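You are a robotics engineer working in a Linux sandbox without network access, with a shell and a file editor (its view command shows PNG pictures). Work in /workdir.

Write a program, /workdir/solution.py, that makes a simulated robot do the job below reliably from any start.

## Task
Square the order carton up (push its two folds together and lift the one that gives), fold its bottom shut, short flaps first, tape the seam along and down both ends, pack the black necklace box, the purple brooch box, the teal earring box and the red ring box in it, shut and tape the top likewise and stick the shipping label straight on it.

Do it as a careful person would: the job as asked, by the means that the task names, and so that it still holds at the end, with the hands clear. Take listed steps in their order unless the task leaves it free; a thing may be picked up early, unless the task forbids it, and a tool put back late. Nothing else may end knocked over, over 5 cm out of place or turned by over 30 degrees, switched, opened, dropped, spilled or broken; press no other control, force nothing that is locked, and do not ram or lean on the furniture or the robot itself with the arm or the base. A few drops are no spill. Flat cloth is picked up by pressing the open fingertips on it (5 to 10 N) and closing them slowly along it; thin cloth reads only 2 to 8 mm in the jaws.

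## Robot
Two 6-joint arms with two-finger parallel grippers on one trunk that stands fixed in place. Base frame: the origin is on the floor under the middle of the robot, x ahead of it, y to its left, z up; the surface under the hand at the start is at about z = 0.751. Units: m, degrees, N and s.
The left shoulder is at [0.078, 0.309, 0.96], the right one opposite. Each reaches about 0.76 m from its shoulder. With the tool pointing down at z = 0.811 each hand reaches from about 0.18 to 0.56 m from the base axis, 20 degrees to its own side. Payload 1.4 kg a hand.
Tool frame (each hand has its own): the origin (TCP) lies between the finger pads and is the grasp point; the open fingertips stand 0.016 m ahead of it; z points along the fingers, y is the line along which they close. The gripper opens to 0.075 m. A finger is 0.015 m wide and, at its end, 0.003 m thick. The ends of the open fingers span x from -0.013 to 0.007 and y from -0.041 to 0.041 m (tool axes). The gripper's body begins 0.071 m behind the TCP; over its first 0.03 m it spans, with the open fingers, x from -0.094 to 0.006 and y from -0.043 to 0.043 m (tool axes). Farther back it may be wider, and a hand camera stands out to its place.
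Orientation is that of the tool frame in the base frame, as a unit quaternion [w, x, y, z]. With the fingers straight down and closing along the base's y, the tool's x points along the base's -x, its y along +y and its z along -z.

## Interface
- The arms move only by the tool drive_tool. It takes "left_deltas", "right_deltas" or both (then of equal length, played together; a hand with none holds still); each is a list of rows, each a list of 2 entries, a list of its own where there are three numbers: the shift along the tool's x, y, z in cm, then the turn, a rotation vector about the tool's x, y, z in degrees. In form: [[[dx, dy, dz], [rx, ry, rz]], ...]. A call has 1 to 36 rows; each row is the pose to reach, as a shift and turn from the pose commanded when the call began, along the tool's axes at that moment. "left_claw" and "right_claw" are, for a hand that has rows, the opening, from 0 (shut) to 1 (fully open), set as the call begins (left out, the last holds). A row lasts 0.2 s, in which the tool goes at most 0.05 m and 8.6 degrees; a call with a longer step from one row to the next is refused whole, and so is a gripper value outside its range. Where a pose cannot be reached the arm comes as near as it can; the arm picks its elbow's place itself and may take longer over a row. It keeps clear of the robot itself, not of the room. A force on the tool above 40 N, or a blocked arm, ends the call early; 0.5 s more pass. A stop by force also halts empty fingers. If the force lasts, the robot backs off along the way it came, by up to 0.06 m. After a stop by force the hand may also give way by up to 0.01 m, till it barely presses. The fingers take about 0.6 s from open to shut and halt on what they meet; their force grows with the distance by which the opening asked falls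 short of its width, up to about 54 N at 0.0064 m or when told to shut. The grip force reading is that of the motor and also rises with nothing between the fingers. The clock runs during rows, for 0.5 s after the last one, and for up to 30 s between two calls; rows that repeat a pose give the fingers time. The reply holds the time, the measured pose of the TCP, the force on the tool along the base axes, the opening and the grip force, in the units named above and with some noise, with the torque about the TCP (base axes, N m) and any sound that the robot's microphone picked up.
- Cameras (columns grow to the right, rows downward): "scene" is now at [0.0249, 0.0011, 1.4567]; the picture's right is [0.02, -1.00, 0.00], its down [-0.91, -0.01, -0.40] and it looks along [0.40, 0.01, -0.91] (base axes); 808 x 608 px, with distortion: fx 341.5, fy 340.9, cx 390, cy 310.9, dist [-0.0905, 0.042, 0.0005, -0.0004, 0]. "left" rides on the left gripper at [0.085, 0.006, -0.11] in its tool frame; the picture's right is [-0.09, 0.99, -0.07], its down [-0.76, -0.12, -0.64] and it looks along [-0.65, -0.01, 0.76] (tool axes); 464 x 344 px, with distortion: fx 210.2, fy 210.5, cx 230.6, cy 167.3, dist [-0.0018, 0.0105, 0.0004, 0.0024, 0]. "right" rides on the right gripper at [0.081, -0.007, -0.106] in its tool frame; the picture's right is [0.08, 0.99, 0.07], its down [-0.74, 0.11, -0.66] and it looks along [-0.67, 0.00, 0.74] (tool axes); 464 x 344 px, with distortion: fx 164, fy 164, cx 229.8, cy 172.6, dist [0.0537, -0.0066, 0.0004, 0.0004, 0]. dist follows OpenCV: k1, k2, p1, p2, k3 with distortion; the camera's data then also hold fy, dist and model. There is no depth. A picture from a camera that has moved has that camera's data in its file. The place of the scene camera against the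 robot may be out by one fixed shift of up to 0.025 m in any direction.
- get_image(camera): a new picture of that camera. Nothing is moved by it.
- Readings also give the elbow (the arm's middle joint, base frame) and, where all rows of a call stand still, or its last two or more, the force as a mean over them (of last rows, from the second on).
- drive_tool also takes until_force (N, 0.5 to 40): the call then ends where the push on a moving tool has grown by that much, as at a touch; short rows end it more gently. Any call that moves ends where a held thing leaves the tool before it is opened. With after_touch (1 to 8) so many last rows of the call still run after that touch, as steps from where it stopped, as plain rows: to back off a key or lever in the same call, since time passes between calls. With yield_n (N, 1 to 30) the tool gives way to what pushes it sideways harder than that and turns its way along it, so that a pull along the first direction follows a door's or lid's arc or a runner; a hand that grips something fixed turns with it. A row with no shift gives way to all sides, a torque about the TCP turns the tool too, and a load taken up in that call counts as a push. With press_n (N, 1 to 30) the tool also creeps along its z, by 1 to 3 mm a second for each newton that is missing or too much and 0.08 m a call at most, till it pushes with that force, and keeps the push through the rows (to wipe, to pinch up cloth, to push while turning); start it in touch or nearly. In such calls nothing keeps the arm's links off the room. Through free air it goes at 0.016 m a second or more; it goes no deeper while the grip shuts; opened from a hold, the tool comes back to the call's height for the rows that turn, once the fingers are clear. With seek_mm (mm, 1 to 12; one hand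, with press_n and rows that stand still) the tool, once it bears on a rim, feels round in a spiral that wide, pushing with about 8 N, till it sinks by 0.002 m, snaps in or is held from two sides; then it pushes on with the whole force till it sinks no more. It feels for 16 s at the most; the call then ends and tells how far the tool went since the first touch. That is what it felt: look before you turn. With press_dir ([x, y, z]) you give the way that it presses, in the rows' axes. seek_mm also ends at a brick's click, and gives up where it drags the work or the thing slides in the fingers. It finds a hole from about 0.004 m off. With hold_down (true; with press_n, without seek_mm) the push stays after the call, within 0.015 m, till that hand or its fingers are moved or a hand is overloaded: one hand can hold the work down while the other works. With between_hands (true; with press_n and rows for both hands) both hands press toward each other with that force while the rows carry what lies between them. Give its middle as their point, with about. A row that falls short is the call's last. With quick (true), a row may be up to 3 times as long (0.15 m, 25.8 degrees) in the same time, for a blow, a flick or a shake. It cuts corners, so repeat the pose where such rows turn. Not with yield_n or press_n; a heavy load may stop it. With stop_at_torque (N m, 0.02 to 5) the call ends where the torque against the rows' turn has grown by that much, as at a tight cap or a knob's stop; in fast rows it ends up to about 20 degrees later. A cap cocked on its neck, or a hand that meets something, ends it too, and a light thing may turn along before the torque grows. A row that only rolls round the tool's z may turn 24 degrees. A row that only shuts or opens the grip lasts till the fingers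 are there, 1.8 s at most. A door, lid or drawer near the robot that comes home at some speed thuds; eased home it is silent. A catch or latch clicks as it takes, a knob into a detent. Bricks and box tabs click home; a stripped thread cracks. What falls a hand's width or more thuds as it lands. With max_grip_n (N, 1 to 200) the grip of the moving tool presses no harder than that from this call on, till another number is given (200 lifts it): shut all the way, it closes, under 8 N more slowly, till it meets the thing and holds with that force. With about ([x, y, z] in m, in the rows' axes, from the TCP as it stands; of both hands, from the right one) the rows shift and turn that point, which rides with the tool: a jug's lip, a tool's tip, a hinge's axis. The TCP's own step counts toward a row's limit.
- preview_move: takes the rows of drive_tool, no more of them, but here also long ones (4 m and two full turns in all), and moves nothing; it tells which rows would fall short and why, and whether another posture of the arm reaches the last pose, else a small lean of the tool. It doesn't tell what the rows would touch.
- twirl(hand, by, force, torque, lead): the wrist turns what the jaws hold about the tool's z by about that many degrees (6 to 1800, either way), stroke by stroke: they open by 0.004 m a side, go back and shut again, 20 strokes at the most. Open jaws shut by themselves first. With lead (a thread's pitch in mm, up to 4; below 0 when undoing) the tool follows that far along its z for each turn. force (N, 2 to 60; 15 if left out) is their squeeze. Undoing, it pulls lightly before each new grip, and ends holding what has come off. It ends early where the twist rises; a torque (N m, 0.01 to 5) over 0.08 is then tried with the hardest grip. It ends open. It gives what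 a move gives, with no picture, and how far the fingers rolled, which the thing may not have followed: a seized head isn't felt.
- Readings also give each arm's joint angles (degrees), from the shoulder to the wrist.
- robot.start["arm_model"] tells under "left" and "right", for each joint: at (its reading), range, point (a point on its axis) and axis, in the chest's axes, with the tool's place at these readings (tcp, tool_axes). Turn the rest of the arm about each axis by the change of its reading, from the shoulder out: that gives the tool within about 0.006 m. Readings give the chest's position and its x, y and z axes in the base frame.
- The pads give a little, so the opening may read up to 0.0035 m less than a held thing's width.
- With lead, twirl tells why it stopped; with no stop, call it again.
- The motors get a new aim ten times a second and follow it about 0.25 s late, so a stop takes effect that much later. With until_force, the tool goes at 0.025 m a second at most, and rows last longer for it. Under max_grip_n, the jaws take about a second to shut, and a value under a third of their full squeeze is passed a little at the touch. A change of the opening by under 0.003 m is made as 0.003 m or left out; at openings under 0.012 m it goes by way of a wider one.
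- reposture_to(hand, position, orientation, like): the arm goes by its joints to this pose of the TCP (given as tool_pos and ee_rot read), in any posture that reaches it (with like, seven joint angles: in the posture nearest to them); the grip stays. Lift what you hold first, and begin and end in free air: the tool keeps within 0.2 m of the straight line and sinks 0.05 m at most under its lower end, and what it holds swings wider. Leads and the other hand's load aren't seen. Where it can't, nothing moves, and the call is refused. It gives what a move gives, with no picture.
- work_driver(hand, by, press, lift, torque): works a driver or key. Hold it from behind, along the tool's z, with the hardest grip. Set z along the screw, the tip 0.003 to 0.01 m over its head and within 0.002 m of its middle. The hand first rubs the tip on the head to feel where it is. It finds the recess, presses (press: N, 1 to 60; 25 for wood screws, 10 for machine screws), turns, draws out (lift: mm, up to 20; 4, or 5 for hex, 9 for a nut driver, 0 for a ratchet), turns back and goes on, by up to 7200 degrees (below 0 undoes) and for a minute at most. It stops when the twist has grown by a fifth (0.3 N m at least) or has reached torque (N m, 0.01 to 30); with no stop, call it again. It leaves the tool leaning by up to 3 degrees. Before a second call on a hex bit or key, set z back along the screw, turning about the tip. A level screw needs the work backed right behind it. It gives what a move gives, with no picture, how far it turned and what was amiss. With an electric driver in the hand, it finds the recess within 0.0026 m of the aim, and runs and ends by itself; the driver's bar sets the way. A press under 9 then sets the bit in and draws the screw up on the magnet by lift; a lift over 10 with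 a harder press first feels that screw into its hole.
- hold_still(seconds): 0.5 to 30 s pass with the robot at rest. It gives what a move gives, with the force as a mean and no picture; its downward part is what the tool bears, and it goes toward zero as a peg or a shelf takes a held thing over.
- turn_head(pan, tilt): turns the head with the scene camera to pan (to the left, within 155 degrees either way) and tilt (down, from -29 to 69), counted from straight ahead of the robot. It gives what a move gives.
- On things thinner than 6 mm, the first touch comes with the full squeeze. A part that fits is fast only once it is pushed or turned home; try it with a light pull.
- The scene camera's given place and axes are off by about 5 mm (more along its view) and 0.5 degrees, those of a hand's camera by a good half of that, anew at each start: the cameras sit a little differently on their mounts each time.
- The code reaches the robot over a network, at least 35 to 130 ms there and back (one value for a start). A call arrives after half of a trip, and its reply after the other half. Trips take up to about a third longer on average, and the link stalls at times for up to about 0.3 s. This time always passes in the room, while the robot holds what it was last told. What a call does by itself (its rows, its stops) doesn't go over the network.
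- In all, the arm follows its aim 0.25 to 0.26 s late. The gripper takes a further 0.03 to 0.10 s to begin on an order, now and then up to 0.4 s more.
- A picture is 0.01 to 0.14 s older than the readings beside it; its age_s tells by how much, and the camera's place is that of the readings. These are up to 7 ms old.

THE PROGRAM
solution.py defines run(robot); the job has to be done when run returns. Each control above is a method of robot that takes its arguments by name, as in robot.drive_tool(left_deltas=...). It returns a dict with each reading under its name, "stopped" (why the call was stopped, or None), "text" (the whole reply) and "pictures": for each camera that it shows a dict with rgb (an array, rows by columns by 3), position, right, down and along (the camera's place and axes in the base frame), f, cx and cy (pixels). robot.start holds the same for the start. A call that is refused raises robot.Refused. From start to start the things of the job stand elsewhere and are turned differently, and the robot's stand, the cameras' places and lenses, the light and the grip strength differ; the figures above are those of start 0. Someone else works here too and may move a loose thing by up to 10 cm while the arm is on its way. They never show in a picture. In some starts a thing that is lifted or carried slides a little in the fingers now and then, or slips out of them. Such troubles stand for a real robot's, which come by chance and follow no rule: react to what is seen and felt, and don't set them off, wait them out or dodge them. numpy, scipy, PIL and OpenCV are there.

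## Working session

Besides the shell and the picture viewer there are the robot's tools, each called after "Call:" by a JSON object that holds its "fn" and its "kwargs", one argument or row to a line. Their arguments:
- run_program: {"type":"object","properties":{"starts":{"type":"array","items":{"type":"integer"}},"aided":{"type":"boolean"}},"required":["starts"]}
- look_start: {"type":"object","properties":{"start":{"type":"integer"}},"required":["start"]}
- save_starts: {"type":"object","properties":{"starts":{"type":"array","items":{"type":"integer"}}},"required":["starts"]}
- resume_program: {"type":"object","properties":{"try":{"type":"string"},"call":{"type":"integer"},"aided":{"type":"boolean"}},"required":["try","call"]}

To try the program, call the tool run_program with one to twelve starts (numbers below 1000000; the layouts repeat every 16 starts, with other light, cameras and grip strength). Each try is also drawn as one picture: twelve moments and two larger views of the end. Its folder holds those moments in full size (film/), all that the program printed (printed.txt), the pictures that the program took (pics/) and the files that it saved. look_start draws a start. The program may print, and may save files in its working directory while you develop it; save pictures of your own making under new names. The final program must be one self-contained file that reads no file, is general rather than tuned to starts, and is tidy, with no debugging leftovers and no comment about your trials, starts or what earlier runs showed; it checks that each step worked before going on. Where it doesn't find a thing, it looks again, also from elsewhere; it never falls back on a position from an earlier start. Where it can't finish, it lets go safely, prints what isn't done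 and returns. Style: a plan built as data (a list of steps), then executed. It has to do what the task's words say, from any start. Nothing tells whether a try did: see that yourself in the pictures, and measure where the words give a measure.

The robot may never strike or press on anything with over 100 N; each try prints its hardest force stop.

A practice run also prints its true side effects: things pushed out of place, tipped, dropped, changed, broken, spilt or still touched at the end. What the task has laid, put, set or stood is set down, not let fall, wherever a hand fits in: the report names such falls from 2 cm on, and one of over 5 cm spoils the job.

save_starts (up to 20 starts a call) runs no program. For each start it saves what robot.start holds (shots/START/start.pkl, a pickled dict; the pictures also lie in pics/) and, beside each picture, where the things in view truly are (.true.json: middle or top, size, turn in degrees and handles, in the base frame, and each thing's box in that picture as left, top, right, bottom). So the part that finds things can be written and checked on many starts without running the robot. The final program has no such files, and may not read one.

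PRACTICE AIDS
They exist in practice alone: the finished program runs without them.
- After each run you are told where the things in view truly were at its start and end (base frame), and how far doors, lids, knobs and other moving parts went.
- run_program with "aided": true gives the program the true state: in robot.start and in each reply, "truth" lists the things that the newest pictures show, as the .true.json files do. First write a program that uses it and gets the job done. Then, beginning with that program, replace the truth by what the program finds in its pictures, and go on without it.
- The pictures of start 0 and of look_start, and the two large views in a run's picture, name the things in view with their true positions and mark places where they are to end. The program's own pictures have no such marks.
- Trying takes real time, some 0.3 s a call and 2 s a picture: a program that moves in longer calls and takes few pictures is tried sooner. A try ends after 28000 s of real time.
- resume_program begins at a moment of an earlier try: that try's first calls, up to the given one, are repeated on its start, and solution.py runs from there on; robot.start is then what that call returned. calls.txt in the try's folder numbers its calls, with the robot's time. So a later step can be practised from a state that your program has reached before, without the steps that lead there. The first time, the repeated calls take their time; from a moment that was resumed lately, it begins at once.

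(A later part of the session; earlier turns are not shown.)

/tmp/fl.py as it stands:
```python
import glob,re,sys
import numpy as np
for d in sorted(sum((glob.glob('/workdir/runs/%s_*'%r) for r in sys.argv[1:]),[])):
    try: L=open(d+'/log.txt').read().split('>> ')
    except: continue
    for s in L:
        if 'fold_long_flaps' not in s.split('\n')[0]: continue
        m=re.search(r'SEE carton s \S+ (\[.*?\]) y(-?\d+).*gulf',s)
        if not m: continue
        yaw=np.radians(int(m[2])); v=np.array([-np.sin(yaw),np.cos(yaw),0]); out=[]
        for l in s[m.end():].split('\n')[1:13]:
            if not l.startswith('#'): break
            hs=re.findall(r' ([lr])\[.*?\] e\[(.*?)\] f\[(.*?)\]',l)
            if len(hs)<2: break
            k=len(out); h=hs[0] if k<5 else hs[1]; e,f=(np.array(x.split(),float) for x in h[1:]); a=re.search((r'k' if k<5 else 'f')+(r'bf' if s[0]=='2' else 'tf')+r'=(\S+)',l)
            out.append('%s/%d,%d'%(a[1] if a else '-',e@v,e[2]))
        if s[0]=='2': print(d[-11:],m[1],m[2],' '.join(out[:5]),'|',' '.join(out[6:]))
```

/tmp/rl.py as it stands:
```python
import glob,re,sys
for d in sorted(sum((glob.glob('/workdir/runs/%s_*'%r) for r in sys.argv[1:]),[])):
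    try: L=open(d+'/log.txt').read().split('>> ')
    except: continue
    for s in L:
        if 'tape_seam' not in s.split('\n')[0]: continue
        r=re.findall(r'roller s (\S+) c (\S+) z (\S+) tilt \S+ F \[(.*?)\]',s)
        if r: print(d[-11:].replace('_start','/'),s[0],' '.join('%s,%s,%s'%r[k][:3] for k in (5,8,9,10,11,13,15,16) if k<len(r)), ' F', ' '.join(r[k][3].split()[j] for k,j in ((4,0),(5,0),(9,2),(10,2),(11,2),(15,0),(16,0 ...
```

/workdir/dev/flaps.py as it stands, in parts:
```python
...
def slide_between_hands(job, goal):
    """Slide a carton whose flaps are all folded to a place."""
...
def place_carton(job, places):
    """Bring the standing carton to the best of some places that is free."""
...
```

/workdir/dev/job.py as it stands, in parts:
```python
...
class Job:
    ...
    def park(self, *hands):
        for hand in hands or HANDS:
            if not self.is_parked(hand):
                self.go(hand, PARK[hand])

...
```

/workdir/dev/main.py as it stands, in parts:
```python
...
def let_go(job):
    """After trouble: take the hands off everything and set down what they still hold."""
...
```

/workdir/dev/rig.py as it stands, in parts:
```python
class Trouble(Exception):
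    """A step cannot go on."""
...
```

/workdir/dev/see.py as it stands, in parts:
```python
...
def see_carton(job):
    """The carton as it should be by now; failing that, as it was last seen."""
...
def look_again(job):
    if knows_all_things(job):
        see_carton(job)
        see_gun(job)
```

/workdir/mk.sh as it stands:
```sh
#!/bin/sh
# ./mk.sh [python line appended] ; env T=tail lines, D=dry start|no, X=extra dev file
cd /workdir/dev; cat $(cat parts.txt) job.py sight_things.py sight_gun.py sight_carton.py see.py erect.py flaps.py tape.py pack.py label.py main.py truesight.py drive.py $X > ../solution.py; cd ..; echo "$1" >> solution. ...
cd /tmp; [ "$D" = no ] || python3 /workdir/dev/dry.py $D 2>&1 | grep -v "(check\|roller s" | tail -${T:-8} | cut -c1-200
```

```bash
cd /workdir && python3 - <<'EOF'
import cv2, glob, numpy as np
ims=[]
for s in (63,58,75):
    f=sorted(glob.glob('/workdir/runs/088_start%d/[0-9]*s.png'%s))[-1]; im=cv2.imread(f)[225:375,410:580]
    ims.append(cv2.resize(im,None,fx=2.6,fy=2.6,interpolation=cv2.INTER_CUBIC))
cv2.imwrite('/workdir/v/m.png',np.hstack(ims))
EOF
D=no ./mk.sh "RESUME=((88,61),114); BYE=1"
```

```text
(no output)
```

View /workdir/v/m.png

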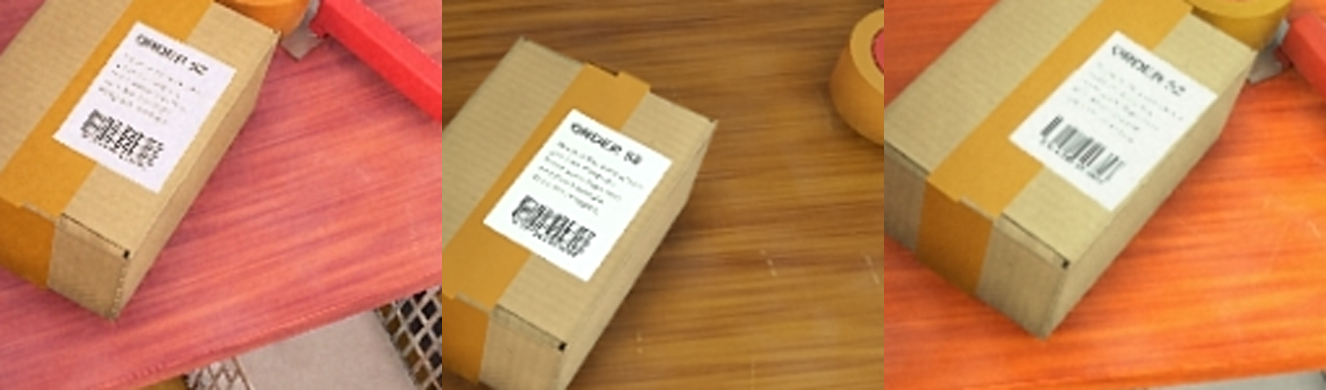

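Call:
{"fn": "resume_program", "kwargs": {
  "try": "088_start61",
  "call": 114,
  "aided": true
}}

```text
start 61: the program ran to its end; ended at 837 s after 392 calls; force stops 0; side effects: none; picture: runs/089_start61/film.png
truly, at the start (base frame, m): order carton middle [0.472, -0.062, 0.75], turned -109.0 degrees; black necklace box middle [0.342, 0.292, 0.762], turned 154.0 degrees; order carton inside top [0.433, -0.049, 0.824], turned -109.0 degrees; purple brooch box middle [0.351, 0.146, 0.764], turned -119.0 degrees; teal earring box middle [0.481, 0.152, 0.763], turned -81.0 degrees; red ring box middle [0.465, 0.256, 0.768], turned -65.0 degrees; shipping label middle [0.593, 0.178, 0.824], turned -82.0 degrees; order carton back bottom flap middle [0.347, -0.173, 0.758], turned to 0.0 degrees (shut 90.0, open 0.0); order carton front bottom flap middle [0.393, -0.036, 0.75], turned to 0.0 degrees (shut 90.0, open 0.0); order carton left bottom flap middle [0.406, -0.006, 0.756], turned to 0.0 degrees (shut 90.0, open 0.0); order carton back wall middle [0.426, -0.2, 0.758], turned to 178.0 degrees (shut 90.0, open 0.0); order carton left wall middle [0.483, -0.032, 0.756], turned to 2.0 degrees (shut 90.0, open 0.0); order carton back top flap middle [0.506, -0.227, 0.758], turned to 0.0 degrees (shut 90.0, open 0.0); order carton front top flap middle [0.552, -0.089, 0.75], turned to 0.0 degrees (shut 90.0, open 0.0); order carton left top flap middle [0.559, -0.057, 0.756], turned to 0.0 degrees (shut 90.0, open 0.0); flower brooch middle [0.537, 0.578, 0.753], turned -173.0 degrees
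truly, at the end (base frame, m): order carton middle [0.406, -0.269, 0.797], turned 134.0 degrees; red ring box middle [0.495, -0.277, 0.775], turned 134.0 degrees; shipping label middle [0.443, -0.239, 0.846], turned -137.0 degrees
truly, parts that move: order carton back bottom flap turns from 90 (shut) to 0 (open) degrees: 0 at the start, -5.9 to 90.3 on the way, 90.1 at the end; order carton front bottom flap turns from 90 (shut) to 0 (open) degrees: 0 at the start, -3 to 90.4 on the way, 90.1 at the end; order carton left bottom flap turns from 90 (shut) to 0 (open) degrees: 0 at the start, -0.6 to 164.8 on the way, 89.8 at the end; order carton back wall turns from 90 (shut) to 0 (open) degrees: 178 at the start, 45 to 178 on the way, 92.4 at the end; order carton left wall turns from 90 (shut) to 0 (open) degrees: 2 at the start, 2 to 135 on the way, 87.6 at the end; order carton back top flap turns from 90 (shut) to 0 (open) degrees: 0 at the start, -2.3 to 90.3 on the way, 90.3 at the end; order carton front top flap turns from 90 (shut) to 0 (open) degrees: 0 at the start, -0.9 to 90.3 on the way, 90.3 at the end; order carton left top flap turns from 90 (shut) to 0 (open) degrees: 0 at the start, -0.1 to 128.5 on the way, 90 at the end
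ALL DONE
```

```bash
cd /workdir && python3 /tmp/fl.py 089; python3 /tmp/rl.py 089; ./lq 89/61 "8 4" 12 150 | cut -c1-150;  ./lq 89/61 "10 0" 30 150 | cut -c1-130
```

```text
089_start61 [436 -192] -47 -1.2/0,-2 8/6,0 22/4,5 61/-5,-6 90/-7,3 | 14/0,-1 28/-2,-4 45/-2,-4 62/-5,-6 81/-5,-5 90/-1,-1
089/61 2 -119,-2,-11 -96,2,16 -95,3,15 -14,5,16 93,-1,14 131,4,12 122,-0,-11 121,-0,-46  F 5. 4.6 -5.7 -5.4 -4.8 -5.9 -4.2
089/61 8 -119,2,-9 -96,1,15 -95,2,14 -16,3,15 95,-0,14 128,1,9 121,-1,-13 121,-2,-45  F 5. 4.5 -5.9 -5.2 -3.5 -5.5 -4.5
>> 8 4 fold_long_flaps
#395 l[513 -129 899] e[-1 4 2] f[0 -1 -1] g55.0
#396 r[371 -290 867] e[1 1 -3] f[-1 -1 1]
 SEE carton s 0.61 [454 -215] y-46 sk94 [2 87 33 93] ERR [1 -1 -2] 0.3 sk2 [2 5 -1 5] here 0.61 gulf 0
#398 l[501 -147 894] e[1 -1 11] f[1 -1 0] g55.0 r[387 -272 859] e[0 1 -3] f[-1 -1 0]
#399 l[494 -151 877] e[1 2 6] f[0 -4 -4] g55.0 r[387 -272 859] e[0 1 -3] f[0 0 1] ktf=45 ltf=84 rtf=89
#400 l[480 -159 845] e[-8 -1 2] f[1 -3 -8] g55.4 r[388 -272 860] e[1 1 -3] f[0 0 1] ktf=90 ltf=90 rtf=90
#401 l[480 -159 845] e[-5 3 2] f[2 -3 -9] g55.4 r[386 -275 908] e[1 1 -2] f[0 -1 1]
#402 l[478 -160 845] e[-6 2 2] f[0 -5 -9] g55.3 r[399 -263 906] e[1 0 -1] f[3 3 -1] ftf=14
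#403 l[478 -160 845] e[-6 2 2] f[-1 -5 -9] g55.3 r[403 -257 897] e[-3 -3 -3] f[5 5 -3] ftf=24
#404 l[478 -161 846] e[-7 1 3] f[-2 -5 -9] g55.3 r[413 -246 886] e[-1 0 -5] f[4 4 -3] ftf=46
>> 10 0 look_again
 SEE carton s 0.55 [455 -215] y-46 sk93 [90 90 90 90] ERR [1 0 -2] -0.0 sk1 [0 0 0 0]
 SEE tape gun s 0.92 [638 -383] y42 A ERR [-5 2 -1] 0.0
>> 10 1 right_gun
 nudge [0 25 0] 0.0
#501 r[564 -524 835] e[-1 -1 -5] f[0 0 1]
#502 r[505 -457 838] e[1 0 -2] f[0 0 1] gun[0.607,-0.4,0.777] y11 t0
#503 r[269 -506 1018] e[3 -2 2] f[0 0 -1]
 SEE tape gun s 0.91 [635 -381] y12 A ERR [-5 4 -1] 1.0
>> 10 - is_gun_home
ALL DONE
#505 l[12 529 1602] e[4 1 0] f[0 0 0] g16.2 r[26 -534 1585] e[3 1 -1] f[0 -1 1]
```

```bash
cd /workdir && cat > dev/exp44.py <<'EOF'

def mess(places):
    def f(job):
        let_go(job); look_again(job)
        for g in ((0.43, -0.24, -64), (0.45, -0.15, -28)):
            slide_between_hands(job, np.array(g)); job.park(); see_carton(job); place_carton(job, places)
        raise Trouble('forced')
    return f
EOF
X=exp44.py D=no ./mk.sh "RESUME=((88,55),102); FORCE={(2,4): mess(FOR_THE_BOTTOM), (8,5): mess(FOR_THE_TOP)}; BYE=1"
```

```text
(no output)
```

Call:
{"fn": "resume_program", "kwargs": {
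  "try": "088_start55",
  "call": 102,
  "aided": true
}}

```text
start 55: the program ran to its end; ended at 1093 s after 541 calls; force stops 0; side effects: none; picture: runs/090_start55/film.png
truly, at the start (base frame, m): black necklace box middle [0.317, 0.195, 0.767], turned -85.0 degrees; order carton inside top [0.421, -0.225, 0.829], turned -105.0 degrees; purple brooch box middle [0.315, 0.069, 0.769], turned -83.0 degrees; teal earring box middle [0.455, 0.046, 0.768], turned -87.0 degrees; red ring box middle [0.437, 0.135, 0.773], turned -79.0 degrees; shipping label middle [0.57, 0.08, 0.829], turned -85.0 degrees; order carton front bottom flap middle [0.381, -0.214, 0.755], turned to 0.0 degrees (shut 90.0, open 0.0); order carton left bottom flap middle [0.392, -0.183, 0.761], turned to 0.0 degrees (shut 90.0, open 0.0); order carton back bottom flap middle [0.342, -0.353, 0.763], turned to 0.0 degrees (shut 90.0, open 0.0); order carton left wall middle [0.47, -0.204, 0.761], turned to 2.0 degrees (shut 90.0, open 0.0); order carton back wall middle [0.423, -0.376, 0.763], turned to 178.0 degrees (shut 90.0, open 0.0); flower brooch middle [0.506, 0.476, 0.758], turned -175.0 degrees; order carton left top flap middle [0.548, -0.226, 0.761], turned to 0.0 degrees (shut 90.0, open 0.0); order carton front top flap middle [0.543, -0.258, 0.755], turned to 0.0 degrees (shut 90.0, open 0.0); order carton back top flap middle [0.504, -0.398, 0.763], turned to 0.0 degrees (shut 90.0, open 0.0); order slip middle [0.523, 0.356, 0.754], turned -37.0 degrees
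truly, at the end (base frame, m): red ring box middle [0.495, -0.266, 0.78], turned 43.0 degrees; shipping label middle [0.449, -0.232, 0.851], turned -137.0 degrees
truly, parts that move: order carton front bottom flap turns from 90 (shut) to 0 (open) degrees: 0 at the start, -4.8 to 90.3 on the way, 90 at the end; order carton left bottom flap turns from 90 (shut) to 0 (open) degrees: 0 at the start, -0.2 to 163.8 on the way, 89.7 at the end; order carton back bottom flap turns from 90 (shut) to 0 (open) degrees: 0 at the start, -9.5 to 90.3 on the way, 90 at the end; order carton left wall turns from 90 (shut) to 0 (open) degrees: 2 at the start, 2 to 135 on the way, 87.3 at the end; order carton back wall turns from 90 (shut) to 0 (open) degrees: 178 at the start, 45 to 178 on the way, 92.7 at the end; order carton left top flap turns from 90 (shut) to 0 (open) degrees: 0 at the start, -0.3 to 128.5 on the way, 90 at the end; order carton front top flap turns from 90 (shut) to 0 (open) degrees: 0 at the start, -1.3 to 90.3 on the way, 90.3 at the end; order carton back top flap turns from 90 (shut) to 0 (open) degrees: 0 at the start, -2.7 to 90.3 on the way, 90.3 at the end
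TROUBLE 2 take_gun forced #187
NO 2 is_taped
TROUBLE 8 take_gun forced #529
NO 8 is_taped
ALL DONE
```

```bash
cd /workdir && python3 /tmp/fl.py 090; python3 /tmp/rl.py 090; for a in "2 4" "8 5"; do ./lq 90/55 "$a" 120 150 | grep "SEE carton\|tune\|TROU\| by " | grep -v gulf | cut -c1-130 | head -12; done
```

```text
090_start55 [420 -198] -47 0/0,-4 9/7,-2 22/7,0 62/-17,0 90/-5,3 | 15/0,-1 30/0,0 47/1,0 62/0,-1 81/0,-3 90/0,1
090_start55 [421 -196] -46 -/1,0 90/-9,2 -/-5,2 -/-7,1 -/-2,2 | 
090/55 2 -119,-1,-9 -93,-1,16 -94,1,17 -15,6,17 94,-3,15 130,2,12 122,2,-9 121,1,-42  F 5. 4.6 -6.5 -5.5 -5.9 -5.2 -4.2
090/55 8 -118,1,-8 -94,-2,15 -95,-0,16 -15,3,17 94,-4,15 130,2,12 122,-2,-11 121,-2,-44  F 5.1 4.7 -6.6 -6.1 -6. -7.9 -5.7
 SEE carton s 0.60 [419 -195] y-48 sk88 [51 90 51 90] ERR [2 0 -1] -0.2 sk0 [-2 1 -2 1]
 tune slide_between_hands [33 88 -19 42 9 -14] 4.3 0:lsnug6@72 1:l>teal 11 2:lsnug6@72 3:lm4
 SEE carton s 0.56 [433 -242] y-63 sk88 [48 90 54 90] ERR [3 0 -1] -0.0 sk0 [-5 1 1 1]
 SEE carton s 0.60 [433 -242] y-64 sk88 [51 90 54 90] ERR [3 -1 -1] -0.1 sk0 [-2 1 1 1]
 tune slide_between_hands [32 87 -19 42 11 -15] 4.8 0:lsnug4@72 1:lm5 2:lsnug4@72 3:l>teal 12
 SEE carton s 0.61 [422 -193] y-47 sk88 [51 90 54 90] ERR [3 0 -1] -0.3 sk0 [-2 1 1 1]
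 SEE carton s 0.69 [449 -148] y-28 sk88 [51 90 51 90] ERR [1 0 -1] -0.0 sk0 [-2 1 -2 1]
 SEE carton s 0.69 [449 -148] y-28 sk88 [51 90 51 90] ERR [1 0 -1] -0.0 sk0 [-2 1 -2 1]
 SEE carton s 0.59 [421 -196] y-46 sk88 [51 90 51 90] ERR [2 0 -1] -0.2 sk0 [-2 1 -2 1]
TROUBLE take_gun forced [2987] raise Trouble('forced')
 SEE carton s 0.59 [421 -196] y-46 sk88 [51 90 51 90] ERR [2 0 -1] -0.2 sk0 [-2 1 -2 1]
 SEE carton s 0.60 [421 -196] y-46 sk88 [51 90 51 90] ERR [2 -1 -1] -0.2 sk0 [-2 1 -2 1]
 SEE carton s 0.68 [453 -211] y-48 sk93 [51 90 54 90] ERR [2 0 -1] -0.2 sk0 [-2 1 1 1]
 tune slide_between_hands [18 65 -22 33 21 -17] 5.4 0:lsnug-0@60 2:lsnug-0@60 3:lm4
 SEE carton s 0.69 [432 -240] y-63 sk93 [54 90 54 90] ERR [2 -1 -1] 0.1 sk0 [1 1 1 1]
 SEE carton s 0.69 [432 -240] y-63 sk93 [57 90 54 90] ERR [2 -2 -1] 0.0 sk1 [4 1 1 1]
 tune slide_between_hands [21 67 -21 34 25 -18] 4.7 0:lsnug3@72 1:lm5 2:lsnug3@72
 SEE carton s 0.69 [457 -205] y-47 sk94 [57 90 51 90] ERR [1 -2 -1] -0.1 sk1 [4 1 -2 1]
 SEE carton s 0.75 [449 -148] y-28 sk93 [51 90 51 90] ERR [2 -1 -1] -0.1 sk0 [-2 1 -2 1]
 SEE carton s 0.75 [449 -148] y-28 sk93 [51 90 51 90] ERR [2 -1 -1] -0.1 sk0 [-2 1 -2 1]
 SEE carton s 0.67 [459 -205] y-48 sk93 [51 90 51 90] ERR [2 0 -1] -0.2 sk0 [-2 1 -2 1]
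TROUBLE take_gun forced [2987] raise Trouble('forced')
 SEE carton s 0.66 [459 -205] y-48 sk93 [51 90 51 90] ERR [2 0 -1] -0.1 sk0 [-2 1 -2 1]
 SEE carton s 0.67 [459 -205] y-48 sk93 [51 90 51 90] ERR [2 0 -1] -0.2 sk0 [-2 1 -2 1]
```

```bash
cd /workdir; D=no ./mk.sh "BYE=1"
```

```text
(no output)
```

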